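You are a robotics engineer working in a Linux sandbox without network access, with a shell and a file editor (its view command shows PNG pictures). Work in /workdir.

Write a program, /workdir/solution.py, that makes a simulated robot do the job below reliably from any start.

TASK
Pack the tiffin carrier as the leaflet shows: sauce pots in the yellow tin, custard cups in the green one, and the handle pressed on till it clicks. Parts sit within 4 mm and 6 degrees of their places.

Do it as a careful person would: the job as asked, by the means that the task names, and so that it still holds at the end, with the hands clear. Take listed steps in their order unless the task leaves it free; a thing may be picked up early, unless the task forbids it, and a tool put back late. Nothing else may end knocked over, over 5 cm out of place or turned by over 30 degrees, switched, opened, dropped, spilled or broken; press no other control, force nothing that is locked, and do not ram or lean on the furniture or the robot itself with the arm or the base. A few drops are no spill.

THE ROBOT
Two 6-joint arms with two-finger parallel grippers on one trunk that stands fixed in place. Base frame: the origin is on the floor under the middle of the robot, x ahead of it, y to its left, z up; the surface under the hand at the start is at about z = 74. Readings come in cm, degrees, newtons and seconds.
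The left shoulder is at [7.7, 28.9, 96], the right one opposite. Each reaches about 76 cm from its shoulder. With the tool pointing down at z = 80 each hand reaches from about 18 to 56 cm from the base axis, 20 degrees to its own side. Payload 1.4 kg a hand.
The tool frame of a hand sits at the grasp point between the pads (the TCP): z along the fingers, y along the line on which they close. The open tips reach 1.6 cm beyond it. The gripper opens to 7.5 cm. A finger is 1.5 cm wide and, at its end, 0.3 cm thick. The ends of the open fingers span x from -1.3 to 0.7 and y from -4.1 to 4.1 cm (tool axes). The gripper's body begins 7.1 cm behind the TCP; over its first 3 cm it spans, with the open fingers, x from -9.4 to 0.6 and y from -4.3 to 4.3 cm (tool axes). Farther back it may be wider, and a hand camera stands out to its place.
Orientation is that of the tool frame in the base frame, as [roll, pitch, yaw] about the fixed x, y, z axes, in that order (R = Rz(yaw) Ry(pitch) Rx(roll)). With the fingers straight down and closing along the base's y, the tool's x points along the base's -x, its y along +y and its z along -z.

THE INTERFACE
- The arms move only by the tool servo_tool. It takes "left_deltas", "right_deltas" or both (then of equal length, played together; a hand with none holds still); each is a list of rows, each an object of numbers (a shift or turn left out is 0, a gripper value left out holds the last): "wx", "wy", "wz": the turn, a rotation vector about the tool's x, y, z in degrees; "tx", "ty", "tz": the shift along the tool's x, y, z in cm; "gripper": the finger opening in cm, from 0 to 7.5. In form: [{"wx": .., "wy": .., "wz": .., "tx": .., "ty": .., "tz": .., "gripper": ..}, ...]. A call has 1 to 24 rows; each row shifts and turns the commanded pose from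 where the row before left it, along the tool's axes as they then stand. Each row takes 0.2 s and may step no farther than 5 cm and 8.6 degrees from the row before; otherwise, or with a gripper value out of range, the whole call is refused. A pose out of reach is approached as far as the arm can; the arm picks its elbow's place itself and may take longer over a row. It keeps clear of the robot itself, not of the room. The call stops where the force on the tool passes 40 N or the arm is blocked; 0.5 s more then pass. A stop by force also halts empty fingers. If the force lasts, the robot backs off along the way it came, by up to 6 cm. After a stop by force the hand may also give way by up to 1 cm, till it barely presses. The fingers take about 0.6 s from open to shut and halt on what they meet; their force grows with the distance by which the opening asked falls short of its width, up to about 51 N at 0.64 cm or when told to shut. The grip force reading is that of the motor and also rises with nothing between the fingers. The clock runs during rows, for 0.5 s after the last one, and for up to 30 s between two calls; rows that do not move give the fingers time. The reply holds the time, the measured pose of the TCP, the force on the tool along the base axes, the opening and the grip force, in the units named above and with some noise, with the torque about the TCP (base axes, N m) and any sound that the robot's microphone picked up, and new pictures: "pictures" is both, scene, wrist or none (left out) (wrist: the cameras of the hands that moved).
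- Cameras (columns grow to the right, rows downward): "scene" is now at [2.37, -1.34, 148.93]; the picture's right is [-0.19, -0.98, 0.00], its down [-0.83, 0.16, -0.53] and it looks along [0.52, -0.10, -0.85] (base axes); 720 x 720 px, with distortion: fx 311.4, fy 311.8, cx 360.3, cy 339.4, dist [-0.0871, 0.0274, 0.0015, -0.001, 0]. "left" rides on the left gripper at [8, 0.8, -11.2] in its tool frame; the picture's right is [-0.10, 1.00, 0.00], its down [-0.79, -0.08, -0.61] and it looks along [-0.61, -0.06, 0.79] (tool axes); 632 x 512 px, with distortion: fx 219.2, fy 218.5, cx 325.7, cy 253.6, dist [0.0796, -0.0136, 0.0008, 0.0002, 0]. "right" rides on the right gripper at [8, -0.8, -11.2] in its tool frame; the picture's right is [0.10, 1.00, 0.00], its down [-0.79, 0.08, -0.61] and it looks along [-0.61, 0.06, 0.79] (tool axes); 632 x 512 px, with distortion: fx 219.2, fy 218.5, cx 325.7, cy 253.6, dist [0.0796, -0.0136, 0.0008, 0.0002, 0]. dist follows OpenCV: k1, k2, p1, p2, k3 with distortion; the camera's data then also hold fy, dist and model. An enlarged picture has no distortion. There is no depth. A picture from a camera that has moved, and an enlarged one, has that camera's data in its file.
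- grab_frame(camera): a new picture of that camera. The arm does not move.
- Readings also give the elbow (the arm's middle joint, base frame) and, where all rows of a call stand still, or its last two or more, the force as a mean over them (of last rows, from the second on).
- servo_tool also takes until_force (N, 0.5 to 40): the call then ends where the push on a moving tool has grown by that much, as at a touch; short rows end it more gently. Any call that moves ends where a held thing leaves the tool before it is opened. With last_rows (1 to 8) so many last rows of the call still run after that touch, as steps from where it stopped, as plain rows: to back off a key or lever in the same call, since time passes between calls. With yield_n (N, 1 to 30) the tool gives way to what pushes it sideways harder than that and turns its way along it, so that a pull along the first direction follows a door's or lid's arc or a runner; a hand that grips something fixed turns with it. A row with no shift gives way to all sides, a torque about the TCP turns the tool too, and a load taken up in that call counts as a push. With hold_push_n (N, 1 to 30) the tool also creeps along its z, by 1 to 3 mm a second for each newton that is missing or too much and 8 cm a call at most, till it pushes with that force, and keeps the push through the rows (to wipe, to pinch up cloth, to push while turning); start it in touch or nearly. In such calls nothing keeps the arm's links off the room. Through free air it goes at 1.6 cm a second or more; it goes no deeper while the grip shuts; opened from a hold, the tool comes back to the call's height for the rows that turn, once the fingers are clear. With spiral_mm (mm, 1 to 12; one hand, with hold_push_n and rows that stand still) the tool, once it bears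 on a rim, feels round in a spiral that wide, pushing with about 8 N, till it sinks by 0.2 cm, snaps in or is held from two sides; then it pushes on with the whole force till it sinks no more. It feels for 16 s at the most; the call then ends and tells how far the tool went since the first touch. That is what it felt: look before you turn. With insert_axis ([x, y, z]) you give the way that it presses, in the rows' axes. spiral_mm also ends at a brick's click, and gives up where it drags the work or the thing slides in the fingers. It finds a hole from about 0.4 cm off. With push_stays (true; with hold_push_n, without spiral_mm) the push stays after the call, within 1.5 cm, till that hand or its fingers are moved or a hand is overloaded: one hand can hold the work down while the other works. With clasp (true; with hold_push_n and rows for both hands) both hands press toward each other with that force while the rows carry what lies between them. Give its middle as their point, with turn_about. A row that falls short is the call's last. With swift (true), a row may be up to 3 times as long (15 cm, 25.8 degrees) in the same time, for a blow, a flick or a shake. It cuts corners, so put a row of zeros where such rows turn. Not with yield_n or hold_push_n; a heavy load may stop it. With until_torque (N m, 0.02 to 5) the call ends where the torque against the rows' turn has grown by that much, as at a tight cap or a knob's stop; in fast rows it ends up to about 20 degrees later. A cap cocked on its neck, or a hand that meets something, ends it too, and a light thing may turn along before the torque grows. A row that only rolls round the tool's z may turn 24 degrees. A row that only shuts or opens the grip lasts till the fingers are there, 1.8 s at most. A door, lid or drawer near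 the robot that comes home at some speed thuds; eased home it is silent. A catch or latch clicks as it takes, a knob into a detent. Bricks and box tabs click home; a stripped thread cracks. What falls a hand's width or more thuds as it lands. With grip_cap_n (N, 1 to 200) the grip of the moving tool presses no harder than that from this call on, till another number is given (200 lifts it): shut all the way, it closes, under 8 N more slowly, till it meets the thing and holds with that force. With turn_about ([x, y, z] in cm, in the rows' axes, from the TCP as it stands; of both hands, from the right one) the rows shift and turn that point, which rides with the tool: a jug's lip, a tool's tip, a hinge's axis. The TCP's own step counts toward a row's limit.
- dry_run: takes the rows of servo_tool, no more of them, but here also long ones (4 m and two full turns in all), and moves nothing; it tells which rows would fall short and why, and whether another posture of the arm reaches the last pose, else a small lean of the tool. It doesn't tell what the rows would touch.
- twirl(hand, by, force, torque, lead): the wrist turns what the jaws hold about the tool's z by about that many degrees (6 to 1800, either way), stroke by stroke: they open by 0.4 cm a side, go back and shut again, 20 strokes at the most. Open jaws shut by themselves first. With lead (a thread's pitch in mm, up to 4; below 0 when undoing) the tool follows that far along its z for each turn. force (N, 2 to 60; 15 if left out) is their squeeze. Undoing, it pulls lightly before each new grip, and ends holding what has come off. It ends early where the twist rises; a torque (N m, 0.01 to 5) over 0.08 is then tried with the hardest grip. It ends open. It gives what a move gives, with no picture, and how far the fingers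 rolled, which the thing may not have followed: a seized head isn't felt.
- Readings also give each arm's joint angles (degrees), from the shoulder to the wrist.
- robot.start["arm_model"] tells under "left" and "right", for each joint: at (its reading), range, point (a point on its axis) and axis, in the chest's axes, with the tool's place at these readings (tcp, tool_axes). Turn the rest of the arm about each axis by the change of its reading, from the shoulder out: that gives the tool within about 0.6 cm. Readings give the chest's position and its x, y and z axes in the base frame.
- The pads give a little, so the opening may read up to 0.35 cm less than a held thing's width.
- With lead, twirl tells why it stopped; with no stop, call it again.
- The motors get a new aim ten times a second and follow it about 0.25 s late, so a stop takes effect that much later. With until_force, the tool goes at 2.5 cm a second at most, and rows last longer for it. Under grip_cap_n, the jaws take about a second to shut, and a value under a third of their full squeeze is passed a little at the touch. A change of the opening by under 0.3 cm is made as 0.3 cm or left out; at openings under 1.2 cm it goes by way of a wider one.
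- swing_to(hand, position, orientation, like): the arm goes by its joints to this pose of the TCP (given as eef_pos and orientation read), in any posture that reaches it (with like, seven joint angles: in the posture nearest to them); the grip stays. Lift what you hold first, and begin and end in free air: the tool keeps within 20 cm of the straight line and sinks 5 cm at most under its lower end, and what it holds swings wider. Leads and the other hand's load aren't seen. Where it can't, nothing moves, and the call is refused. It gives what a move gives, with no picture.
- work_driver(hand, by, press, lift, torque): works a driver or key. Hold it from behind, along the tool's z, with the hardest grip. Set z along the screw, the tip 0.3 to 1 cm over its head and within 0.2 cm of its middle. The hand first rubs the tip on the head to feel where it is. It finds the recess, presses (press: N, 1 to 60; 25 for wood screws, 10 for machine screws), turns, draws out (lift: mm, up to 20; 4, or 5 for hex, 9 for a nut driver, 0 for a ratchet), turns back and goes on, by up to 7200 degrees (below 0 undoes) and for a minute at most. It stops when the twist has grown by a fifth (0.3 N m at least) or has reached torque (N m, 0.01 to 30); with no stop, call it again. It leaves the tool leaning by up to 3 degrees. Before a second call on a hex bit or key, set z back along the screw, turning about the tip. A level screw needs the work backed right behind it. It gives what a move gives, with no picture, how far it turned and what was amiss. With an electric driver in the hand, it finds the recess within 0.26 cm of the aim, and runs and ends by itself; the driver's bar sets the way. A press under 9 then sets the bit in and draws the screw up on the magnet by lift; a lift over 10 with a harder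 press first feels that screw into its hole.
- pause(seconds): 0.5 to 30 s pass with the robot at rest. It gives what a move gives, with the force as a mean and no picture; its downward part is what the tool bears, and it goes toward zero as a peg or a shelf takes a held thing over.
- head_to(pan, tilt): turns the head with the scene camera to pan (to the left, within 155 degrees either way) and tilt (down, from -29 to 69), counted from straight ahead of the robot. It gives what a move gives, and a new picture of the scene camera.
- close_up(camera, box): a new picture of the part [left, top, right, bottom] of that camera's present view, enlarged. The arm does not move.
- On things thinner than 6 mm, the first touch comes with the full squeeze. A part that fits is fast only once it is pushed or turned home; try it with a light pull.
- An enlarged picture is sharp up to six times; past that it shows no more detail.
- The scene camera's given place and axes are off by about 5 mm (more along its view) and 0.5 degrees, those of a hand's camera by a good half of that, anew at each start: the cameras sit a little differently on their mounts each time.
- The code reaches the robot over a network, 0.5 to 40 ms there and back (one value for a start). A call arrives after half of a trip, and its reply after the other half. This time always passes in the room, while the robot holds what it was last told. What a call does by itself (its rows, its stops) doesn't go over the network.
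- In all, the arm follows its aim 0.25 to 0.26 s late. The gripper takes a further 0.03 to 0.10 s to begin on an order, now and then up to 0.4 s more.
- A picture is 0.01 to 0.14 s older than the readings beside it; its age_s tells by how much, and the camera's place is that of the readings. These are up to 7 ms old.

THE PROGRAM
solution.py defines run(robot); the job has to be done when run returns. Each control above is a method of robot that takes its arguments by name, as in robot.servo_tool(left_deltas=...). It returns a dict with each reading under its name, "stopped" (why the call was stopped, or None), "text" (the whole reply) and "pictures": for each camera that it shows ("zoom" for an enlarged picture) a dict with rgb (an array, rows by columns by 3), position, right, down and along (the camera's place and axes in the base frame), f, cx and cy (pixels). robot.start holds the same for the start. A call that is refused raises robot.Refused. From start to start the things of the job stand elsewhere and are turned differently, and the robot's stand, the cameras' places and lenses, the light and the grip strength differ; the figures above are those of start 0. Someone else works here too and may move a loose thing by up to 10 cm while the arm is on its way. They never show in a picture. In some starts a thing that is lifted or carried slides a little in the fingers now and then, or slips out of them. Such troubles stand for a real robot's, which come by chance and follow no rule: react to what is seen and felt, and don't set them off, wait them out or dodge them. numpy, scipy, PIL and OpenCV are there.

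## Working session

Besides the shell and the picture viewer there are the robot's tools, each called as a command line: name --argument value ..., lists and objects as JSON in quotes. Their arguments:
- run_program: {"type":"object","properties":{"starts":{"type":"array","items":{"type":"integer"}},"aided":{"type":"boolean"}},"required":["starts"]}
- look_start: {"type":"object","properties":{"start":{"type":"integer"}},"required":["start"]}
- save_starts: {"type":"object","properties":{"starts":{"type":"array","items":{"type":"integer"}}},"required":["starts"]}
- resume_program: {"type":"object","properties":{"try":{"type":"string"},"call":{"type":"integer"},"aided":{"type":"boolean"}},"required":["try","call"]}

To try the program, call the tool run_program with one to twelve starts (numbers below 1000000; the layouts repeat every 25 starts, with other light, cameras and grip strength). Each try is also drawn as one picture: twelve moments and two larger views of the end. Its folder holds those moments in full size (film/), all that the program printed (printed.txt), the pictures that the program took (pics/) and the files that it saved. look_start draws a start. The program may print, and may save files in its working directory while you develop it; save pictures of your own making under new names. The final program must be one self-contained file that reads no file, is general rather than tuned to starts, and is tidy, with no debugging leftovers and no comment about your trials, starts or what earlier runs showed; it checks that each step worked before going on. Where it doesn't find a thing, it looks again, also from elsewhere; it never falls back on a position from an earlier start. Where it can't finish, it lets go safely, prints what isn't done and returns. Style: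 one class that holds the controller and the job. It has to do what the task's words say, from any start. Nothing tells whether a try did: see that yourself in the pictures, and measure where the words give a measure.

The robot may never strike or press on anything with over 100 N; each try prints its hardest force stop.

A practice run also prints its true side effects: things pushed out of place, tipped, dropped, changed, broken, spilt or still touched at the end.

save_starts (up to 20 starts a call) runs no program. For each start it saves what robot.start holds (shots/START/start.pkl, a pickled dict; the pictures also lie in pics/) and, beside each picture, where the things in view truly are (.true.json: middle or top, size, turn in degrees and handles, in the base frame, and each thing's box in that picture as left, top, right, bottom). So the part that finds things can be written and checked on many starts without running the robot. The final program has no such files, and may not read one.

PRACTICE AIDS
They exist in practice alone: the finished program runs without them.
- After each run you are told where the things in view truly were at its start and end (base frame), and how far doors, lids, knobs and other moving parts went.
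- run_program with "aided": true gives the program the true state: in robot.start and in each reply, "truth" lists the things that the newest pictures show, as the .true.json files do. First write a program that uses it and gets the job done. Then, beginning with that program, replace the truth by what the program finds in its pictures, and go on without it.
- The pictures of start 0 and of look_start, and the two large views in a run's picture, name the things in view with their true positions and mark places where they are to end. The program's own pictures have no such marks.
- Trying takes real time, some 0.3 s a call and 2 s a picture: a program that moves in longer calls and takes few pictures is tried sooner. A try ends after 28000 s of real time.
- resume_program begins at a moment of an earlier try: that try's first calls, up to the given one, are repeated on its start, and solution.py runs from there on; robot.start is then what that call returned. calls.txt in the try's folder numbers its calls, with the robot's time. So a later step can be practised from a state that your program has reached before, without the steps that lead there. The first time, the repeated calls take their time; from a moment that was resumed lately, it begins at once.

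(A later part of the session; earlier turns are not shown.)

```bash
cd /workdir; cat src/5_seeing.py
```

```text
    # ------------------------------------------------------------ looking

    def close_up(self, camera, box):
        return self.robot.close_up(camera=camera, box=[int(edge) for edge in box])["pictures"]["zoom"]

    def camera_pose(self, camera):
        if camera in SIDE:
            return self.tool(camera) @ self.arms[camera]["mount"]
        return self.levelling @ picture_pose(self.lenses["scene"])

    def view(self, camera, points, margin):
        """A close-up that shows these world points and a margin around them."""
        lens, place = self.lenses[camera], self.camera_pose(camera)
        seen = apply(inv(place), points)
        size = np.array(lens["rgb"].shape[1::-1])
        uv = np.clip(pixels(lens, np.c_[np.clip(seen[:, :2] / seen[:, 2:], -1.4, 1.4), np.ones(len(seen))]), 0, size)
        span = uv.max(0) - uv.min(0) + 2 * margin * lens["f"] / np.median(seen[:, 2])
        half = size * np.clip((span / size).max(), 1 / 4 if camera in SIDE else 1 / 6, 0.95) / 2
        middle = np.clip((uv.min(0) + uv.max(0)) / 2, half, size - half)
        return view_of(self.close_up(camera, np.r_[middle - half, middle + half]), place)

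    def table_view(self):
        """The whole table as the scene camera sees it."""
        corners = [[x, y, self.table + z] for x, z in ((19, 0), (74, 8), (55, 22)) for y in (-68, -10, 52)]
        uv = pixels(self.lenses["scene"], apply(inv(self.camera_pose("scene")), np.array(corners)))
        size = self.lenses["scene"]["rgb"].shape[1]
        low, high = np.maximum(uv.min(0), 0), np.minimum(uv.max(0), size - 1)
        side = int(high[1] - low[1])
        lefts = np.linspace(low[0], high[0] - side, math.ceil((high[0] - low[0]) / side))
        pictures = [self.close_up("scene", [left, low[1], left + side, low[1] + side]) for left in lefts]
        return view_of(stitch(pictures), self.camera_pose("scene"))

    def blockers(self, name):
        """Whatever may hide the named thing."""
        found = [(self.body(hand, self.reply[hand + "_opening"]), self.tool(hand)) for hand in SIDE]
        found += [(self.model(other), place) for other, place in self.standing(name)]
        if self.held and self.held["name"] != name:
            found.append((self.model(self.held["name"]), self.held_pose()))
        return found

    def held_pose(self):
        return self.tool(self.held["hand"]) @ self.held["hold"]

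    def match(self, view, name, guess, spread, radius):
        """The best fit of a thing within a radius of a guess: pose, quality and information."""
        model, blockers = self.model(name), self.blockers(name)
        middle = apply(guess, model["centre"])
        ray = unit(middle - view["camera"][:3, 3])
        scale = view["f"] / norm(middle - view["camera"][:3, 3])
        wide = int(np.clip(0.5 * radius * scale, 7, 22))
        reaches = [reach for reach in (22, 15, 10, 7) if reach <= wide] + [5, 3, 3]
        best = fit(view, model, guess, spread, blockers, reaches)
        for depth in (0, -0.5 * radius, 0.5 * radius):
            if best[1] > 0.8:
                break
            start = slide(view, model, shift(depth * ray) @ guess, radius, blockers)
            best = max(best, fit(view, model, guess, spread, blockers, reaches, start), key=lambda found: found[1])
        return best

    def calibrate_camera(self, hand):
        """Finds how a hand's camera sits on its mount, from the outline of the fingers."""
        arm = self.arms[hand]
        for opening in (4.0, 6.0, 2.5):
            self.set_opening(hand, opening)
            fingers = finger_outline(self.reply[hand + "_opening"])
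            view = view_of(self.close_up(hand, [205, 175, 445, 369]), arm["mount"])
            start = slide(view, fingers, np.eye(4), 0.8)
            place, quality, _ = fit(view, fingers, np.eye(4), [0.3] * 3 + [0.2] * 3, start=start)
            if quality > 0.5:
                arm["mount"] = inv(place) @ arm["mount"]
                return

    def learn(self, hand, miss, information, point):
        """Updates a hand's joint errors from how far off it was seen to be at a world point (a Kalman step)."""
        arm, q = self.arms[hand], self.read_joints(hand)
        if arm["seen at"] is not None:
            moved = norm(q - arm["seen at"])
            drift = min(moved, 0.15) + min(0.012 * moved, 0.8)
            arm["covariance"] = arm["covariance"] + np.diag([drift] * 6 + [drift / 6] * 3) ** 2
        arm["seen at"] = q
        jacobian = np.c_[self.jacobian(hand, apply(inv(self.tool(hand)), point)), np.eye(6, 3)]
        floor = np.diag([0.04] * 3 + [0.3] * 3) ** 2
        information = np.linalg.solve(np.eye(6) + information / 6 @ floor, information / 6)
        arm["covariance"] = inv(inv(arm["covariance"]) + jacobian.T @ information @ jacobian)
        arm["error"] = arm["error"] + arm["covariance"] @ jacobian.T @ information @ miss

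    def sight(self, hand, name, radius, view=None):
        """Finds a standing thing with a hand's camera and learns from it where the hand truly is."""
        model, place = self.model(name), self.places[name]
        view = view or self.view(hand, apply(place, model["cloud"]), radius)
        seen, quality, information = self.match(view, name, place, [radius] * 3 + [2 * radius] * 3, radius)
        miss = change(seen, place, model["centre"])
        if quality < 0.55 or norm(miss[:3]) > 1.5 * radius:
            return False
        self.learn(hand, miss, information, apply(place, model["centre"]))
        return True

    def check_hold(self):
        """Measures how the held part lies in the fingers, and returns the picture."""
        hand, name = self.held["hand"], self.held["name"]
        view = self.view(hand, apply(self.held_pose(), self.model(name)["cloud"]), 2.0)
        seen, quality, _ = self.match(view, name, self.held_pose(), [0.7] * 3 + [5] * 3, 1.2)
        if quality < 0.6:
            wider = self.match(view, name, self.held_pose(), [1.5] * 3 + [12] * 3, 2.5)
            seen, quality = max((seen, quality), wider[:2], key=lambda found: found[1])
        if quality < 0.45:
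            raise RuntimeError(f"the {name} does not lie in the fingers as it should")
        self.held["hold"] = inv(self.tool(hand)) @ seen
        return view

    def sight_held(self, view):
        """Finds the held part in a scene view and learns from it where the hand truly is."""
        name, expected = self.held["name"], self.held_pose()
        centre = self.model(name)["centre"]
        seen, quality, information = self.match(view, name, expected, [0.7] * 3 + [2] * 3, 1.2)
        if quality > 0.55:
            self.learn(self.held["hand"], change(expected, seen, centre), information, apply(expected, centre))
        return quality > 0.55

    # ------------------------------------------------------------ surveying the table

    def on_plane(self, view, point, height):
        """Where the ray from the view's camera through a point meets a height above the table."""
        eye = view["camera"][:3, 3]
        return eye + (point - eye) * (self.table + height - eye[2]) / (point[..., 2:] - eye[2])

    def top_view(self, view):
        """The view laid out on the table's plane, with each pixel's colour against the table's."""
        grid = np.stack(np.meshgrid(np.arange(16, 82, 0.15), np.arange(-80, 62, 0.15), [self.table],
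                                    indexing="ij"), -1)[:, :, 0]
        uv = pixels(view, apply(inv(view["camera"]), grid))
        shown = ((uv > 0) & (uv < view["image"].shape[1::-1])).all(-1)
        image = sample(view["image"], uv)
        middle = shown & (abs(grid[..., 0] - 46) < 16) & (abs(grid[..., 1] + 5) < 50)
        wood = np.median(image[middle if middle.any() else shown], axis=0)
        return {"grid": grid, "image": image, "wood": wood, "tint": self.tint(image, wood), "shown": shown}

    @staticmethod
    def tint(rgb, wood):
        """Red over green, green over blue and brightness, as logarithms and against the table's."""
        ratio = np.log((rgb + 8) / (wood + 8))
        return np.stack([ratio[..., 0] - ratio[..., 1], ratio[..., 1] - ratio[..., 2], ratio.mean(-1)], -1)

    def unexplained(self, view, top):
        """The pixels of a top view that show none of the known things."""
        free = top["shown"].astype(np.uint8)
        for name, place in self.standing("peg board"):
            for piece in self.model(name)["pieces"]:
                cells = (self.on_plane(view, apply(place, piece), 0) - top["grid"][0, 0])[:, 1::-1] / 0.15
                hull = cv2.convexHull(np.round(cells).astype(np.int32))
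                cv2.fillConvexPoly(free, hull, 0)
                cv2.polylines(free, [hull], True, 0, 7)
        return free > 0

    def looks_like(self, view, top, name, place):
        """Whether the colour of a round thing at a pose is that of the named one."""
        if name == "frame" and self.packed:
            return True
        if name in TINS:
            swatch = hoops(5.52, (2, 3, 4))
        else:
            swatch = hoops(*{"frame": (4, [0.56]), "lid": (4, [1.0]), "pot": (1.3, [2.9]), "cup": (1.3, [2.7])}[KIND[name]])
        points = apply(place, swatch)
        points = points[in_sight(view, points, [(self.model(name), place)] + self.blockers(name))]
        if len(points) < 5:
            return False
        rgb = sample(view["image"], pixels(view, apply(inv(view["camera"]), points))[None])[0]
        red, yellow, bright = np.median(self.tint(rgb, top["wood"]), axis=0)
        if name in TINS:
            return name == ("yellow tin" if yellow > 0.27 and red > -0.3 else "green tin" if yellow > -0.12 else "blue tin")
        return red > 0.15 if KIND[name] == "pot" else red < -0.1 and bright > 0.2

    def resting_fit(self, view, name, guess, reaches=(10, 7, 5, 3, 3)):
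        guess, spread = shift([*guess[:2, 3], self.table]) @ turn(Z, yaw(guess)), [1, 1, 0.05, 0.1, 0.1, 10]
        return fit(view, self.model(name), guess, spread, self.blockers(name), reaches)[:2]

    def find_round(self, view, top, names, radius, count):
        """Looks for round things standing on the table, among the circles of a radius in the top view."""
        tops = {"frame": 0.55, "rice tin": 4.9, "tin": 4.9, "lid": 0.87, "pot": 2.9, "cup": 2.7}
        tops["frame"] = max([0.55] + [place[2, 3] + tops[KIND[name]] for name, place in self.packed.items()
                                      if name in (*TINS, "lid")])
        free = cv2.dilate(self.unexplained(view, top).astype(np.uint8), np.ones((15, 15), np.uint8))
        score = circle_score(top["image"], radius / 0.15) * free
        for cell in peaks(score, radius / 0.15, count):
            found = []
            for name in (name for name in names if name not in self.places):
                model, height = self.model(name), tops[KIND[name]]
                guess = shift(self.on_plane(view, top["grid"][cell], height) - Z * height)
                if len(model["turns"]) == 2:
                    guess = max((guess @ turn(Z, angle) for angle in range(0, 180, 4)),
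                                key=lambda place: agreement(view, model, place))
                place, quality = self.resting_fit(view, name, guess)
                if quality > 0.62 and self.looks_like(view, top, name, place):
                    found.append((quality, name, place))
            if found:
                _, name, place = max(found, key=lambda entry: entry[0])
                self.places[name] = place

    @staticmethod
    def templates(evidence, top, strokes, width, angles):
        """The likeliest poses on the table's plane of a figure, drawn in strokes of a width, in the evidence."""
        evidence, scores = cv2.resize(evidence.astype(np.float32), None, fx=0.5, fy=0.5), []
        for angle in angles:
            figure = np.zeros((81, 81), np.float32)
            for stroke in strokes:
                cells = apply(turn(Z, angle), np.c_[stroke, np.zeros(len(stroke))])[:, 1::-1] / 0.3 + 40
                cv2.polylines(figure, [np.round(cells).astype(np.int32)], False, 1, round(width / 0.3))
            figure = cv2.GaussianBlur(figure, (0, 0), 1) - cv2.GaussianBlur(figure, (0, 0), 3 + width)
            scores.append(cv2.filter2D(evidence, -1, figure, borderType=cv2.BORDER_CONSTANT))
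        best = np.argmax(scores, axis=0)
        return [shift(top["grid"][2 * row, 2 * column]) @ turn(Z, angles[best[row, column]])
                for row, column in peaks(np.max(scores, axis=0), 20, 4)]

    def on_table(self, top):
        return (top["grid"][..., :2] > self.table_edge + 0.5).all(-1)

    def find_handle(self, view, top):
        """Looks for the handle by its bright metal, lying on its side or standing."""
        pale, bright = (cv2.morphologyEx(channel, cv2.MORPH_TOPHAT, np.ones((15, 15), np.uint8))
                        for channel in (-top["tint"][..., 0], top["tint"][..., 2]))
        metal = np.clip(pale - 0.05, 0, 0.2) * np.clip(bright - 0.1, 0, 0.5) * (top["tint"][..., 0] < -0.1)
        metal *= self.unexplained(view, top) & self.on_table(top) & ~self.wide_pale(view, top)
        strokes = [[(-7.7, 0), (7.7, 0)]] + [[(6.8 * s, 0), (6.8 * s, 1.3)] for s in (-1, 1)]
        strokes += [[(5.7 * s, 0), (5.7 * s, -2.8), (4.3 * s, -3.3)] for s in (-1, 1)]
        model, blockers, best = self.model("handle"), self.blockers("handle"), (None, 0.5)
        for spot in self.templates(metal, top, strokes, 0.6, range(0, 360, 5)):
            for flip, roll, height in ((0, 90, 1.0), (0, 90, 1.8), (180, 90, 1.4), (0, 0, 2.0)):
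                bar = pose(spot[:3, :3], self.on_plane(view, spot[:3, 3], height + 0.4) - 0.4 * Z)
                guess = bar @ turn(Z, flip) @ turn(X, roll) @ shift(-1.5 * Z)
                found = fit(view, model, guess, [1, 1, 0.5, 5, 5, 8], blockers, start=slide(view, model, guess, 1.2, blockers))
                best = max(best, found[:2], key=lambda entry: entry[1])
        if best[0] is not None:
            self.places["handle"] = best[0]

    def find_board(self, view, top):
        """Looks for the peg board, which is yellower and lighter than the table."""
        evidence = np.clip(top["tint"][..., 1] + 0.4 * top["tint"][..., 2], -0.1, 0.4) * (top["tint"][..., 0] > -0.15)
        evidence *= self.unexplained(view, top) & self.on_table(top)
        found = [self.resting_fit(view, "peg board", pose(spot[:3, :3], self.on_plane(view, spot[:3, 3], 1) - Z))
                 for spot in self.templates(evidence, top, [[(-6.5, 0), (6.5, 0)]], 4.5, range(0, 180, 5))]
        place, quality = max(found, key=lambda entry: entry[1])
        if quality > 0.62:
            self.places["peg board"] = place

    def wide_pale(self, view, top):
        """The pixels of wide pale surfaces that are none of the parts: the leaflet, the floor and the walls."""
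        pale = (top["tint"][..., 0] < -0.15) & (top["tint"][..., 2] > 0.35) & self.unexplained(view, top)
        pale = cv2.morphologyEx(pale.astype(np.uint8), cv2.MORPH_CLOSE, np.ones((5, 5), np.uint8))
        _, labels, stats, _ = cv2.connectedComponentsWithStats(pale)
        return cv2.dilate(((stats[labels, cv2.CC_STAT_AREA] > 2500) & (labels > 0)).astype(np.uint8), np.ones((5, 5))) > 0

    def find_room(self, view, top):
        """Finds the table's near and right edges, and the foot of the leaflet that stands behind the parts."""
        xs, ys = top["grid"][:, 0, 0], top["grid"][0, :, 1]
        inside = np.min([place[:2, 3] - 2 for _, place in self.standing()] + [[33, -52]], axis=0)
        profiles = np.median(top["tint"][:, abs(ys + 10) < 55], axis=1), np.median(top["tint"][xs > 32], axis=0)
        for axis, (along, tint) in enumerate(zip((xs[:-6], ys[:-6]), profiles)):
            step = abs(tint[:-6] - tint[6:]) @ [2, 2, 1]
            self.table_edge[axis] = along[(step > 0.25) & (along < inside[axis])].max(initial=along[0])
        pale = self.wide_pale(view, top) & (top["grid"][..., 0] > 55) & self.on_table(top)
        feet = np.array([top["grid"][pale[:, column].argmax(), column] for column in range(0, pale.shape[1], 7)
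                         if pale[:, column].any()]).reshape(-1, 3)
        self.backdrop = np.vstack([feet + [0.3 * z, 0, z] for z in np.arange(0, 26, 1.5)])

    def level(self):
        """Takes the tilt out of the scene camera's pose and finds the table's height, from the standing parts."""
        found = []
        for name in ("frame", *TINS):
            if name in self.places:
                view = self.view("scene", apply(self.places[name], self.model(name)["cloud"]), 1.0)
                place, quality, _ = self.match(view, name, self.places[name], [1.5] * 3 + [1] * 3, 1.0)
                if quality > 0.7:
                    found.append(place)
        if len(found) > 1:
            up = unit(np.median([place[:3, 2] for place in found], axis=0))
            eye = self.camera_pose("scene")[:3, 3]
            self.levelling = shift(eye) @ turn(np.cross(up, Z), math.degrees(1)) @ shift(-eye)
            self.table = np.median([(self.levelling @ place)[2, 3] for place in found])

    def detect(self, view):
        """Looks in a view for the things whose places are not known."""
        top = self.top_view(view)
        for kinds, radius, count in ((("frame", "rice tin", "tin", "lid"), 5.53, 7), (("pot", "cup"), 2.16, 12)):
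            names = [name for name in self.missing() if KIND[name] in kinds]
            if names:
                self.find_round(view, top, names, radius, count)
        if not len(self.backdrop):
            self.find_room(view, top)
        if "handle" in self.missing():
            self.find_handle(view, top)
        if "peg board" in self.missing():
            self.find_board(view, top)

    def missing(self):
        return [name for name in KIND if name not in self.places and name not in self.packed]
```

```bash
cd /workdir; cat src/6_planning.py src/7_job.py; cat dev/spy.py; cat lg
```

```text
    # ------------------------------------------------------------ choosing grasps and places

    def slots(self, name):
        """The poses, against the frame, where a part belongs."""
        if name == "handle":
            return [shift(Z * HANDLE_RESTS)]
        if KIND[name] in HOLDER:
            slots = [self.packed[HOLDER[KIND[name]]] @ shift([s * SLOT_X, 0, TIN_FLOOR]) for s in (-1, 1)]
            return [slot for slot in slots if all(norm((slot - other)[:3, 3]) > 1.5 for other in self.packed.values())]
        return [shift(Z * (FRAME_FLOOR + TIN_PITCH * (*TINS, "lid").index(name)))]

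    def at_frame(self, name, place):
        """Whether a part at this pose is on, in or over the frame."""
        return name != "frame" and "frame" in self.places and norm((place - self.places["frame"])[:2, 3]) < 6.5

    def rise(self, name, place):
        """How far a part has to go straight up from a place before it is free."""
        if not self.at_frame(name, place):
            return 1.5 if name == "frame" else 3.0
        top = ROD_TOP
        if KIND[name] in HOLDER:
            top = max([0] + [self.packed[tin][2, 3] + TIN_RIM for tin in TINS if tin in self.packed])
        return max(1.5, self.table + top + 1.2 - place[2, 3])

    def depth(self, name, place, tool, back):
        """How far a tool has to draw back along a direction before its fingertips are clear of a part."""
        return max(0, (apply(place, self.model(name)["cloud"]) @ back).max() - apply(tool, 1.6 * Z) @ back)

    def strain(self, hand, tool):
        """A cost that grows as a pose takes the arm near its limits."""
        q = self.joints(hand, tool)
        if q is None:
            return math.inf
        slack = np.minimum(q - JOINT_MIN, JOINT_MAX - q)
        if slack.min() < 2.5:
            return math.inf
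        twist = ((q[4] - 90) / 60) ** 2 + (q[5] / 170) ** 2
        return 2 * (np.maximum(1 - slack / [10, 10, 35, 12, 25, 16], 0) ** 2).sum() + twist

    def access(self, hand, name, place, grasp, cloud):
        """How to get at a part at a place with a grasp: cost, the fingers' opening and the direction to draw back."""
        tool, rise = place @ grasp["tool"], self.rise(name, place)
        best, least_gap = {"cost": math.inf}, -0.1 if self.held else 0.25
        strain = max(self.strain(hand, shift(Z * z) @ tool) for z in (-0.5, 0, rise))
        if strain == math.inf:
            return best
        if self.held:
            strain += abs(self.joints(hand, tool) - self.read_joints(hand))[4:].sum() / 150
        own = apply(place, self.model(name)["cloud"])
        for play, penalty in ((grasp["play"], 0), (grasp["play"] / 2, 0.8)):
            body = self.body(hand, grasp["width"] + 2 * play)
            floor, wall = self.room_gaps(body, tool)
            if floor < least_gap - 0.1 or wall < 1 or penalty + strain > best["cost"]:
                break
            lifted = min(gap(body, shift(Z * z) @ tool, cloud) for z in np.linspace(0, rise, 2 + int(rise / 2.5)))
            for back in (Z, -tool[:3, 2]) if lifted > least_gap else ():
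                way = [shift(back * d) @ tool for d in np.linspace(0, self.depth(name, place, tool, back) + 2.5, 4)]
                tight = min(lifted, *(gap(body, step, cloud) for step in way[1:]))
                if tight > least_gap and min(gap(body, step, own) for step in way[:-1]) > least_gap / 2:
                    cost = (max(strain, self.strain(hand, way[-1])) + 2 * max(1.8 - tight, 0) ** 2
                            + 8 * max(0.5 - tight, 0) + 4 * max(0.5 - floor, 0) + penalty + grasp["cost"] / 2)
                    if cost < best["cost"]:
                        best = {"cost": cost, "place": place, "opening": grasp["width"] + 2 * play, "back": back}
        return best

    def options(self, hand, name, places, grasp_list):
        """For each grasp that works at one of the places, by its index, the best access."""
        found, cloud = {}, self.cloud(name)
        for index, grasp in grasp_list.items():
            best = min((self.access(hand, name, place @ turn(Z, angle), grasp, cloud)
                        for place in places for angle in self.model(name)["turns"]), key=lambda entry: entry["cost"])
            if best["cost"] < math.inf:
                found[index] = best
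        return found

    def free_spots(self, name, preference):
        """Points of the table where a part has room, with their costs, the cheapest first."""
        others = self.cloud(name)
        others = others[others[:, 2] < self.table + 8, :2]
        radius = norm(self.model(name)["cloud"][:, :2], axis=1).max()
        spots = []
        for x, y in itertools.product(np.arange(self.table_edge[0] + radius + 4, 56, 2), np.arange(-46, 30, 2.0)):
            room = norm(others - [x, y], axis=1).min() - radius
            if room > 0.5:
                spots.append((preference(np.array([x, y, self.table])) + max(5 - room, 0) ** 2 / 6, x, y))
        return [(cost, np.array([x, y, self.table])) for cost, x, y in sorted(spots)]

    def plan(self, name, goals):
        """The cheapest way to bring a part to one of the goals: hand, grasp, how it is taken, and where it is left.

        Where no one grasp serves both ends well, the part is first left on a free spot of the table.
        """
        grasp_list = dict(enumerate(grasps(KIND[name])))
        taking = {hand: self.options(hand, name, [self.places[name]], grasp_list) for hand in SIDE}
        leaving = {hand: self.options(hand, name, goals, grasp_list) for hand in SIDE}

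        def cheapest(first, second):
            return min(((first[hand][index]["cost"] + second[hand][index]["cost"]
                         + self.attempts.count((name, hand, index)), hand, index) for hand in SIDE
                        for index in first[hand] if index in second[hand]), default=(math.inf, None, None))

        least, hand, index = cheapest(taking, leaving)
        best = hand, index, goals
        ends = sum(min((way["cost"] for hand in SIDE for way in found[hand].values()), default=math.inf)
                   for found in (taking, leaving))
        if least > ends + REGRASP_COST + 1:
            spots = self.free_spots(name, lambda spot: sum(max(norm((spot - shoulder(hand))[:2]) - 42, 0) ** 2 / 80
                                                           for hand in SIDE if taking[hand] or hand == "right"))
            angles = range(0, 180, 30) if len(self.model(name)["turns"]) == 2 else [0]
            for (spot_cost, spot), angle in itertools.product(spots[:40:4], angles):
                place = shift(spot) @ turn(Z, angle)
                if ends + spot_cost + REGRASP_COST + 0.5 > least:
                    break
                there = {hand: self.options(hand, name, [place], {index: grasp_list[index] for index in grasp_list
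                                                                  if index in taking[hand] or index in leaving[hand]})
                         for hand in SIDE}
                cost, hand, index = cheapest(taking, there)
                cost += cheapest(there, leaving)[0] + spot_cost + REGRASP_COST
                if cost < least:
                    least, best = cost, (hand, index, [place])
        if least == math.inf:
            raise RuntimeError(f"no grasp brings the {name} to its place")
        hand, index, goals = best
        self.attempts.append((name, hand, index))
        return hand, grasp_list[index], taking[hand][index], goals

    def awkwardness(self, frame):
        """How badly a pose of the frame suits the right arm, which wants it at mid reach with the rods abreast."""
        x, y = (frame[:3, 3] - shoulder("right"))[:2]
        azimuth = math.degrees(math.atan2(y, x))
        askew = (yaw(frame) - azimuth) % 180 - 90
        return ((math.hypot(x, y) - 43) / 3.5) ** 2 + (askew / 16) ** 2 + ((azimuth - 28) / 30) ** 2

    def frame_goals(self):
        """Better poses for the frame, the best first; none if it stands well enough."""
        here, others = self.places["frame"], self.cloud("frame")
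        body = body_of([drum(5.5, 0, 6)] + [drum(1.1, 0, 6, s * ROD_X) for s in (-1, 1)])
        found = []
        for azimuth, reach, askew in itertools.product(range(-10, 60, 2), np.arange(39, 48, 1.0), (-12, -6, 0, 6, 12)):
            spot = shoulder("right") + apply(turn(Z, azimuth), reach * X)
            place = shift([*spot[:2], self.table]) @ turn(Z, azimuth + 90 + askew)
            room = gap(body, place, others)
            if room > 1.2 and spot[0] > self.table_edge[0] + 8:
                found.append((self.awkwardness(place) + (3 - room) ** 2 + norm((place - here)[:2, 3]) / 12, place))
        found.sort(key=lambda entry: entry[0])
        return [place for cost, place in found[:60:6] if cost + 1.0 < self.awkwardness(here)]


    # ------------------------------------------------------------ handling the parts

    def look_poses(self, hand, point):
        """Clear tool poses from which a hand's camera sees a point of the table."""
        way, cloud = point - shoulder(hand), self.cloud()
        heading = math.degrees(math.atan2(way[1], way[0]))
        for tilt, height in itertools.product((5, 20, 35), (15, 20, 26)):
            tool = shift(point) @ pinch(0, 0, 0, heading, tilt) @ shift(-height * Z)
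            body = self.body(hand, self.arms[hand]["opening"])
            if self.strain(hand, tool) < 1.2 and min(gap(body, tool, cloud), *self.room_gaps(body, tool)) >= 3:
                yield tool

    def meet(self, hand):
        """Before a hand's first grasp, learns its errors from a look at a large part, from a safe height."""
        self.calibrate_camera(hand)
        large = [(norm(place[:3, 3] - shoulder(hand)) + 15 * (name not in TINS), name)
                 for name, place in self.standing() if name in (*TINS, "frame", "lid")]
        for _, name in sorted(large):
            tool = next(self.look_poses(hand, self.places[name][:3, 3]), None)
            if tool is not None:
                self.travel(hand, tool, 3.0)
                if self.sight(hand, name, 4.0):
                    return
        raise RuntimeError(f"the {hand} hand's camera finds none of the parts")

    def reach_for(self, hand, name, tool, way):
        """Puts the open fingers around a part, guided by the hand's camera."""
        back = way["back"]
        clear = self.depth(name, way["place"], tool, back)
        self.set_opening(hand, way["opening"])
        self.travel(hand, shift(back * (clear + 2.5)) @ tool)
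        for distance, radius in ((clear + 0.5, 1.5), (0.4, 0.8)):
            if not self.sight(hand, name, radius):
                raise RuntimeError(f"the {name} is not where it was")
            if radius > 1:
                self.settle(hand, shift(back * distance) @ tool, 0.25)
            else:
                self.go_straight(hand, shift(back * distance) @ tool, 0.6)
        self.sight(hand, name, 0.8)
        self.settle(hand, tool, 0.2)

    def take(self, hand, name, grasp, way):
        """Grips a part, lifts it free and measures how it lies in the fingers."""
        place = way["place"]
        self.reach_for(hand, name, place @ grasp["tool"], way)
        self.held = {"hand": hand, "name": name, "grasp": grasp, "hold": inv(self.tool(hand)) @ place}
        del self.places[name]
        self.servo(hand, [{"gripper": 0}, {}, {}], grip_cap_n=grasp["force"])
        self.arms[hand]["opening"] = self.reply[hand + "_opening"]
        self.go_straight(hand, shift(Z * self.rise(name, place)) @ self.tool(hand), 0.5)
        self.check_hold()

    def frame_view(self):
        points = apply(self.places["frame"], self.model("frame")["cloud"])
        if self.held:
            points = np.vstack([points, apply(self.held_pose(), self.model(self.held["name"])["cloud"])])
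        return self.view("scene", points, 1.5)

    def refit_frame(self, view):
        place, quality = self.resting_fit(view, "frame", self.places["frame"])
        if quality > 0.5:
            self.places["frame"] = place
        return quality > 0.5

    def align(self, slot, tolerance):
        """Brings the held part to a pose against the frame, watched by the scene camera and the hand's."""
        hand, name = self.held["hand"], self.held["name"]
        ends = np.array([[s * self.model(name)["size"], 0, 0] for s in (-0.8, 0.8)])
        for attempt in range(8):
            scene = self.frame_view()
            found = self.refit_frame(scene)
            self.check_hold()
            if not self.sight(hand, "frame", 0.8) and not found:
                raise RuntimeError("the frame is not where it was")
            self.sight_held(scene)
            goal = self.places["frame"] @ slot
            miss = apply(goal, ends) - apply(self.held_pose(), ends)
            if norm(miss * [1, 1, 0.3], axis=1).max() < tolerance * (1 + attempt / 6):
                return
            self.settle(hand, goal @ inv(self.held["hold"]), 0.7 * tolerance)
        raise RuntimeError(f"the {name} does not come into line with its place")

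    def let_go(self, way):
        """Opens the fingers and draws them back."""
        hand, name, place = self.held["hand"], self.held["name"], self.held_pose()
        self.places[name], self.held = place, None
        self.set_opening(hand, way["opening"])
        tool = self.tool(hand)
        self.go_straight(hand, shift(way["back"] * (self.depth(name, place, tool, way["back"]) + 2)) @ tool, 0.6)

    def leave(self, goals):
        """Sets the held part down at one of the goals, lets go and draws back."""
        hand, name = self.held["hand"], self.held["name"]
        grasp = dict(self.held["grasp"], tool=inv(self.held["hold"]))
        way = self.options(hand, name, goals, {0: grasp}).get(0)
        if way is None:
            raise RuntimeError(f"the {name} lies too askew in the fingers to be put in its place")
        goal = way["place"]
        rise = self.rise(name, goal)
        self.travel(hand, shift(Z * rise) @ goal @ grasp["tool"], 1.2 if name == "frame" else 2.5)
        if self.at_frame(name, goal):
            slot = inv(self.places["frame"]) @ goal
            self.align(shift(Z * rise) @ slot, 0.35)
            entry = ROD_TOP + 0.5 - LUG_BOTTOM * (name in TINS) if name in (*TINS, "handle") else slot[2, 3] + 0.9
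            self.align(shift(Z * (entry - slot[2, 3])) @ slot, 0.12)
            goal = self.places["frame"] @ slot
        else:
            with contextlib.suppress(RuntimeError):
                self.check_hold()
            self.settle(hand, shift(Z * 0.8) @ goal @ inv(self.held["hold"]), 0.25)
        self.go_straight(hand, goal @ inv(self.held["hold"]), 0.4)
        self.let_go(way)

    def carry(self, name, goals):
        """Moves a part to one of the goals or, on its way there, to a free spot."""
        hand, grasp, way, goals = self.plan(name, goals)
        if self.arms[hand]["seen at"] is None:
            self.meet(hand)
        self.take(hand, name, grasp, way)
        self.leave(goals)

    def put_aside(self):
        """Sets the held part down on the nearest free spot of the table."""
        hand, name, here = self.held["hand"], self.held["name"], self.held_pose()
        if self.at_frame(name, here):
            self.go_straight(hand, shift(Z * self.rise(name, here)) @ self.tool(hand), 0.6)
        try:
            self.check_hold()
        except RuntimeError:
            if self.reply[hand + "_opening"] < 0.4 * self.held["grasp"]["width"]:
                self.held = None
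                return
        spots = self.free_spots(name, lambda spot: norm(spot - here[:3, 3]) / 8)
        self.leave([shift(spot) @ turn(Z, angle) for _, spot in spots[:24:4]
                    for angle in (range(0, 180, 30) if len(self.model(name)["turns"]) == 2 else [0])])

    def clear_hands(self):
        if self.held:
            self.put_aside()
        for hand in SIDE:
            self.park(hand)

    # ------------------------------------------------------------ the job

    def survey(self):
        """Brings the places of all things up to date; one that is hidden keeps its place."""
        view = self.table_view()
        for name, place in self.standing():
            if self.at_frame(name, place):
                continue
            if name == "handle":
                place, quality, _ = fit(view, self.model(name), place, [1, 1, 0.3, 5, 5, 8], self.blockers(name))
            else:
                place, quality = self.resting_fit(view, name, place)
            if quality > 0.55:
                self.places[name] = place
            elif quality > 0:
                del self.places[name]
        self.detect(view)

    def verify(self, name):
        """Books a part that was put into the frame as packed, if the scene camera sees it in its place."""
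        view = self.frame_view()
        self.refit_frame(view)
        here = inv(self.places["frame"]) @ self.places[name]
        slot = min((slot @ turn(Z, angle) for slot in self.slots(name) for angle in self.model(name)["turns"]),
                   key=lambda slot: norm(change(here, slot)))
        place, quality, _ = self.match(view, name, self.places["frame"] @ slot, [0.5, 0.5, 0.15, 3, 3, 5], 1.0)
        self.places[name] = place
        found = inv(self.places["frame"]) @ place
        if quality < 0.5:
            del self.places[name]
        elif norm((found - slot)[:3, 3]) < 0.4 and lean(found) < 5:
            self.book(name, shift([*found[:2, 3], slot[2, 3]]) @ turn(Z, yaw(found)))

    def prepare(self):
        self.reply = self.robot.head_to(pan=-12, tilt=58)
        self.lenses["scene"] = self.reply["pictures"]["scene"]
        for hand in SIDE:
            top = self.raised(hand, self.tool(hand), max(0.0, self.table + 27 - self.tool(hand)[2, 3]))
            up = self.line(hand, self.tool(hand), top, 2.0)
            self.follow(hand, up + self.sweep(hand, top, self.tool(hand, PARKED)))
        self.survey()
        self.level()
        self.places = {}

    def advance(self):
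        """Looks at how things stand and does the next thing that is to be done; False when nothing is left."""
        self.clear_hands()
        self.survey()
        for name, place in self.standing():
            if self.at_frame(name, place):
                self.verify(name)
        name = next((name for name in STEPS if name not in self.packed), None)
        if name is None:
            return False
        for needed in ("frame", name):
            if needed not in self.places:
                raise RuntimeError(f"the {needed} is nowhere to be seen")
        goals = [] if self.packed else self.frame_goals()
        if goals:
            self.carry("frame", goals[:1])
        else:
            self.carry(name, [self.places["frame"] @ slot for slot in self.slots(name)])
        return True

    def run(self):
        self.prepare()
        troubles = 0
        for _ in range(40):
            try:
                if not self.advance():
                    break
            except (RuntimeError, self.robot.Refused) as trouble:
                self.report(trouble)
                troubles += 1
                if troubles > 6:
                    break

    def report(self, trouble):
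        print(f"Trying anew: {trouble}")


def run(robot):
    TiffinPacker(robot).run()
"""Debug wrapper: logs what the packer does, compares with the truth, keeps overlays."""
from dbg import *
import traceback, os
class Rob:
    def __init__(s,robot): s.robot=robot;s.start=robot.start;s.Refused=robot.Refused;s.truth=robot.start.get('truth',[]);s.n=0
    def __getattr__(s,k):
        f=getattr(s.robot,k)
        def g(**kw):
            r=f(**kw);s.n+=1
            if r.get('truth'): s.truth=r['truth']
            for l in r['text'].split('\n'):
                if any(w in l.lower() for w in('sound','click','thud','hear','out of reach')): LOG('   TEXT',l[:200])
            return r
        return g
F=[None]
def LOG(*a):
    if F[0] is None: F[0]=open('log.txt','w')
    print(*a,file=F[0],flush=True)
def rel(name,truth):
    f=[x for x in truth if x['name']=='carrier frame']
    if not f: return ''
    F=np.linalg.inv(t.shift([*f[0]['centre'][:2],74])@t.turn(t.Z,f[0]['yaw']))
    return [(t.apply(F,np.array(x['centre'])).round(2).tolist(),x['tilt']) for x in truth if x['name']==TRUE.get(name,name) and np.linalg.norm(t.apply(F,np.array(x['centre']))[:2])<8]
class Spy(t.TiffinPacker):
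    def __init__(s,robot):
        super().__init__(Rob(robot));s.k=0;s.keep=[]
    def L(s,*a): LOG('%3d %5.0fs'%(s.robot.n,s.reply['clock']),*a)
    def match(s,view,name,guess,spread,radius):
        o=super().match(view,name,guess,spread,radius);s.note(view,name,guess,o);return o
    def note(s,view,name,guess,o):
        s.k+=1;cam='scene' if view['camera'][2,3]>140 else 'hand'
        s.L('  fit#%d %s %s q%.2f d'%(s.k,cam,name,o[1]),t.change(guess,o[0],s.model(name)['centre']).round(2),versus(s,name,o[0],s.robot.truth)[len(name):] if cam=='scene' else '')
        bl=s.blockers(name)
        cv2.imwrite('f%03d.jpg'%s.k,overlay(view,[(s.model(name),o[0],bl,(255,0,255))])[...,::-1])
        if os.environ.get('KEEP') or getattr(s,'KEEP',0): pickle.dump((dict(image=view['image'].astype(np.float16),**{k:view[k] for k in('camera','f','cx','cy')}),name,guess,o,[(None,p) for m,p in bl],s.robot.truth),open('f%03d.pkl'%s.k,'wb'))
    def refit_frame(s,view):
        g=s.places['frame'];o=s.resting_fit(view,'frame',g);s.note(view,'frame',g,o);return super().refit_frame(view)
    def report(s,e): s.L('TROUBLE',e);s.dump('trouble');print('T',s.robot.n,str(e)[:70])
    def follow(s,hand,path):
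        a=s.arms[hand];b=(a['aim'].copy(),a['way'].copy(),s.read_joints(hand))
        try: super().follow(hand,path)
        finally: s.keep.append((s.robot.n,hand,s.held and s.held['name'],len(path),b,np.array(path),(a['aim'].copy(),a['way'].copy(),s.read_joints(hand))))
    def learn(s,hand,*a):
        super().learn(hand,*a);s.L('     err',hand[0],s.arms[hand]['error'].round(1))
    def settle(s,hand,end,tol,*a):
        n=s.robot.n;b=t.change(s.tool(hand),end);super().settle(hand,end,tol,*a);s.L('  settle',s.robot.n-n,'from',b.round(2),'to',t.change(s.tool(hand),end).round(2),'fr',s.arms[hand]['friction'].round(1))
    def go_straight(s,hand,end,step=1.0):
        super().go_straight(hand,end,step)
        if step!=1.5: s.L('  straight rest',t.change(s.tool(hand),end).round(2),'open',s.reply[hand+'_opening'],'grip',s.reply[hand+'_finger_force'])
    def travel(s,hand,end,*a):
        t0=time.time();super().travel(hand,end,*a);s.L('  travel',hand,end[:3,3].round(1),'rest',t.change(s.tool(hand),end).round(1),'q',s.read_joints(hand).round(0))
    def dump(s,tag,*extra):
        d={k:v for k,v in s.__dict__.items() if k not in('robot','shapes','bodies','keep')};d['reply']={k:v for k,v in s.reply.items() if k!='pictures'}
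        d['lenses']={k:dict(v,rgb=np.zeros_like(v['rgb'][...,:1],dtype=bool)) for k,v in s.lenses.items()}
        import gzip;pickle.dump((d,extra),gzip.open('s%03d_%s.pkz'%(s.robot.n,tag.replace(' ','_')),'wb'))
    def plan(s,name,goals):
        s.dump(name,name,goals);t0=time.process_time();o=super().plan(name,goals);tool=o[2]['place']@o[1]['tool']
        s.L('PLAN',name,o[0],'grasp',o[1]['tool'][:3,3].round(1),'lean %.0f'%(180-t.lean(tool)),'direct' if o[3] is goals else 'relay',o[3][0][:3,3].round(1),'yaw %.0f'%t.yaw(o[3][0]),'cost %.1f %.1fs'%(o[2]['cost'],time.process_time()-t0));return o
    def survey(s):
        super().survey();s.L('SURVEY missing',s.missing(),'table %.2f'%s.table,'; '.join(versus(s,n,w,s.robot.truth) for n,w in s.standing() if n in('frame','handle')))
    def verify(s,name):
        o=super().verify(name)
        s.L('PACKED' if name in s.packed else 'NOT PACKED',name,t.change(np.eye(4),s.packed.get(name,np.eye(4)))[:3].round(2),'true',rel(name,s.robot.truth))
        return o
def run(robot,cls=Spy):
    p=cls(robot)
    try: p.run()
    except Exception: LOG(traceback.format_exc());print(traceback.format_exc()[-300:])
    pickle.dump(p.keep,open('moves.pkl','wb'));print('packed',len(p.packed))
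#!/bin/sh
# lg RUNDIR [from-regex] : short log
grep -v "  err \|  fit#\|  straight\|  settle\|  travel" $1/log.txt | cut -c1-190
```

```bash
cd /workdir; ./lg runs/019_start4 | tail -50; ls runs/019_start4/f2[2-6]*.jpg | tr '\n' ' '; cat dev/dbg.py
```

```text
159   195s SURVEY missing [] table 73.94 handle [-0.  -0.7 -0.3] -0; frame [-0.  -0.5 -0. ] 0
159   195s PLAN first pot right grasp [-0.3  0.   3.1] lean 8 direct [44.5 -8.2 80. ] yaw -64 cost 0.1 1.8s
199   245s SURVEY missing [] table 73.94 handle [-0.1 -0.7 -0.3] -0; frame [-0.  -0.5 -0. ] 0
200   245s PACKED first pot [-2.63  0.02  6.05] true [([-2.46, 0.2, 7.4], 0)]
200   245s PLAN second pot left grasp [-0.4  0.   3.2] lean 16 relay [32.1 -2.  73.9] yaw 0 cost 0.5 1.2s
224   284s SURVEY missing [] table 73.94 handle [-0.1 -0.7 -0.3] -0; frame [-0.  -0.5 -0. ] 0
224   284s PLAN second pot right grasp [-0.3  0.   3.1] lean 8 direct [ 46.9 -13.   80. ] yaw -64 cost 0.1 1.3s
264   332s SURVEY missing [] table 73.94 handle [-0.1 -0.7 -0.2] -0; frame [-0.  -0.5 -0. ] 0
265   332s PACKED second pot [ 2.84 -0.07  6.05] true [([2.95, 0.12, 7.4], 0), ([-2.46, 0.2, 7.4], 0)]
265   332s PLAN green tin right grasp [-0.  -0.4  3.2] lean 16 direct [ 45.6 -10.6  83.7] yaw -64 cost 0.0 0.2s
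304   376s SURVEY missing [] table 73.94 handle [-0.2 -0.7 -0.2] -0; frame [-0.  -0.5 -0. ] 0
305   376s PACKED green tin [ 0.07 -0.03  9.75] true [([0.13, 0.05, 12.3], 0)]
305   376s PLAN first cup right grasp [-0.   0.   2.9] lean 8 direct [44.5 -8.3 84.5] yaw -64 cost 0.1 1.5s
343   421s SURVEY missing [] table 73.94 handle [-0.2 -0.6 -0.1] -0; frame [-0.  -0.5  0. ] 0
344   421s NOT PACKED first cup [0. 0. 0.] true [([2.5, 0.56, 11.8], 0)]
344   421s PLAN first cup right grasp [-0.   0.   2.9] lean 8 direct [44.5 -8.3 84.5] yaw -64 cost 5.9 1.7s
389   470s SURVEY missing [] table 73.94 handle [-0.2 -0.6 -0.1] -0; frame [-0.  -0.5  0. ] 0
390   470s PACKED first cup [ 2.5   0.21 10.55] true [([2.63, 0.38, 11.8], 0)]
390   470s PLAN second cup right grasp [-0.   0.   2.9] lean 8 direct [44.5 -8.3 84.5] yaw -64 cost 0.1 0.8s
434   515s SURVEY missing [] table 73.94 handle [-0.3 -0.6 -0. ] -0; frame [-0.  -0.5  0. ] 0
435   515s PACKED second cup [-2.5  -0.19 10.55] true [([2.63, 0.38, 11.8], 0), ([-2.46, -0.02, 11.8], 0)]
435   515s PLAN lid right grasp [-0.6  0.   3.3] lean 35 direct [ 45.6 -10.6  88.2] yaw -64 cost 0.7 0.5s
471   555s SURVEY missing [] table 73.94 handle [-0.3 -0.6 -0. ] -0; frame [-0.1 -0.5 -0. ] 0
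472   555s PACKED lid [-0.16 -0.2  14.25] true [([0.04, 0.09, 15.7], 0)]
472   555s PLAN handle right grasp [-0.5  1.1  5. ] lean 34 direct [ 45.6 -10.6  90.8] yaw -64 cost 7.2 4.5s
488   585s TROUBLE the handle does not lie in the fingers as it should
502   613s SURVEY missing [] table 73.94 frame [-0.2 -0.5  0. ] 0; handle [-0.3 -0.7  0.1] 0
502   613s PLAN handle right grasp [-0.4  0.6  5.8] lean 32 direct [ 45.7 -10.6  90.9] yaw -64 cost 1.0 0.4s
505   622s TROUBLE the handle is not where it was
509   631s SURVEY missing [] table 73.94 frame [-0.2 -0.5  0. ] 0; handle [-0.2 -0.4  0. ] -1
509   631s PLAN handle left grasp [-0.5 -0.5  5.7] lean 40 direct [ 45.7 -10.6  90.9] yaw -64 cost 1.6 0.4s
549   679s SURVEY missing [] table 73.94 frame [-0.2 -0.5  0. ] 0; handle [-0.3 -0.5  0.6] -1
550   679s NOT PACKED handle [0. 0. 0.] true [([-0.09, 0.04, 19.3], 0)]
550   679s PLAN handle right grasp [-0.2  0.5  5.7] lean 28 direct [ 45.7 -10.6  90.8] yaw -64 cost 0.5 0.4s
   TEXT heard: thud, thud
601   728s SURVEY missing [] table 73.94 frame [-0.2 -0.5  0. ] 0; handle [-8.2 -5.  19.7] 28
602   728s NOT PACKED handle [0. 0. 0.] true []
602   728s TROUBLE the handle is nowhere to be seen
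604   728s SURVEY missing [] table 73.94 frame [-0.2 -0.5  0. ] 0; handle [-0.2 -0.6  0. ] -1
604   728s PLAN handle right grasp [-0.7  0.9  5. ] lean 45 relay [37.8 10.  73.9] yaw 60 cost 5.5 3.6s
607   740s TROUBLE the handle is not where it was
611   748s SURVEY missing [] table 73.94 frame [-0.2 -0.5  0. ] 0; handle [-0.2 -0.6  0. ] -1
611   748s PLAN handle right grasp [-0.7  0.9  5. ] lean 46 relay [37.8 10.  73.9] yaw 60 cost 5.5 3.7s
614   760s TROUBLE the handle is not where it was
618   768s SURVEY missing [] table 73.94 frame [-0.2 -0.5  0. ] 0; handle [-0.2 -0.6  0. ] -1
618   768s PLAN handle right grasp [-0.7  0.9  5. ] lean 46 relay [37.8 10.  73.9] yaw 60 cost 5.4 3.8s
621   779s TROUBLE the handle is not where it was
625   787s SURVEY missing [] table 73.94 frame [-0.2 -0.5  0. ] 0; handle [-0.2 -0.6  0.1] -1
625   787s PLAN handle right grasp [-0.7  0.9  5. ] lean 46 relay [37.8 10.  73.9] yaw 60 cost 5.4 3.7s
628   798s TROUBLE the handle is not where it was
runs/019_start4/f220.jpg runs/019_start4/f221.jpg runs/019_start4/f222.jpg runs/019_start4/f223.jpg runs/019_start4/f224.jpg runs/019_start4/f225.jpg runs/019_start4/f226.jpg runs/019_start4/f227.jpg runs/019_start4/f228.jpg runs/019_start4/f229.jpg runs/019_start4/f230.jpg runs/019_start4/f231.jpg runs/019_start4/f232.jpg runs/019_start4/f233.jpg runs/019_start4/f234.jpg runs/019_start4/f235.jpg runs/019_start4/f236.jpg runs/019_start4/f237.jpg runs/019_start4/f238.jpg runs/019_start4/f239.jpg runs/019_start4/f240.jpg runs/019_start4/f241.jpg runs/019_start4/f242.jpg runs/019_start4/f243.jpg runs/019_start4/f244.jpg runs/019_start4/f245.jpg runs/019_start4/f246.jpg runs/019_start4/f247.jpg runs/019_start4/f248.jpg runs/019_start4/f249.jpg runs/019_start4/f250.jpg runs/019_start4/f251.jpg runs/019_start4/f252.jpg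 runs/019_start4/f253.jpg runs/019_start4/f254.jpg runs/019_start4/f255.jpg runs/019_start4/f256.jpg runs/019_start4/f257.jpg runs/019_start4/f258.jpg runs/019_start4/f259.jpg runs/019_start4/f260.jpg runs/019_start4/f261.jpg runs/019_start4/f262.jpg runs/019_start4/f263.jpg runs/019_start4/f264.jpg runs/019_start4/f265.jpg runs/019_start4/f266.jpg runs/019_start4/f267.jpg runs/019_start4/f268.jpg runs/019_start4/f269.jpg import sys,pickle,time; sys.path.insert(0,'/workdir'); sys.path.insert(0,'/workdir/dev')
import tiffin as t, numpy as np, cv2
from vis import sheet
np.set_printoptions(precision=2,suppress=True,linewidth=200)
TRUE={'frame':'carrier frame','first pot':'sauce pot','second pot':'sauce pot','first cup':'custard cup','second cup':'custard cup','lid':'cream lid','handle':'carrier handle'}
def overlay(view,items,scale=1.0):
    im=cv2.resize(view['image'].clip(0,255).astype(np.uint8),None,fx=scale,fy=scale,interpolation=cv2.INTER_AREA if scale<1 else cv2.INTER_CUBIC)
    for model,place,bl,col in items:
        _,uv,_,_=t.outline(view,model,place,bl)
        for p in (uv+.5)*scale-.5: cv2.circle(im,(int(p[0]*8),int(p[1]*8)),7,col,-1,cv2.LINE_AA,3)
    return im
def versus(p,name,place,truth):
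    c=t.apply(place,p.model(name)['centre']);g=[x for x in truth if x['name']==TRUE.get(name,name)]
    if not g: return '%s %s -'%(name,c.round(1))
    g=min(g,key=lambda x:np.linalg.norm(c-x['centre']))
    return '%s %s'%(name,(c-g['centre']).round(1))+(' %.0f'%((t.yaw(place)-g['yaw']+90)%180-90) if len(p.model(name)['turns'])==2 else '')
import json
def loadpic(f):
    d=json.load(open(f[:-4]+'.json'));d['rgb']=cv2.imread(f)[...,::-1].copy();return d

def state(f):
    import gzip
    class R: start=pickle.load(open('/workdir/shots/4/start.pkl','rb'))
    p=t.TiffinPacker(R);d,extra=pickle.load(gzip.open(f));p.__dict__.update(d);return p,extra
```

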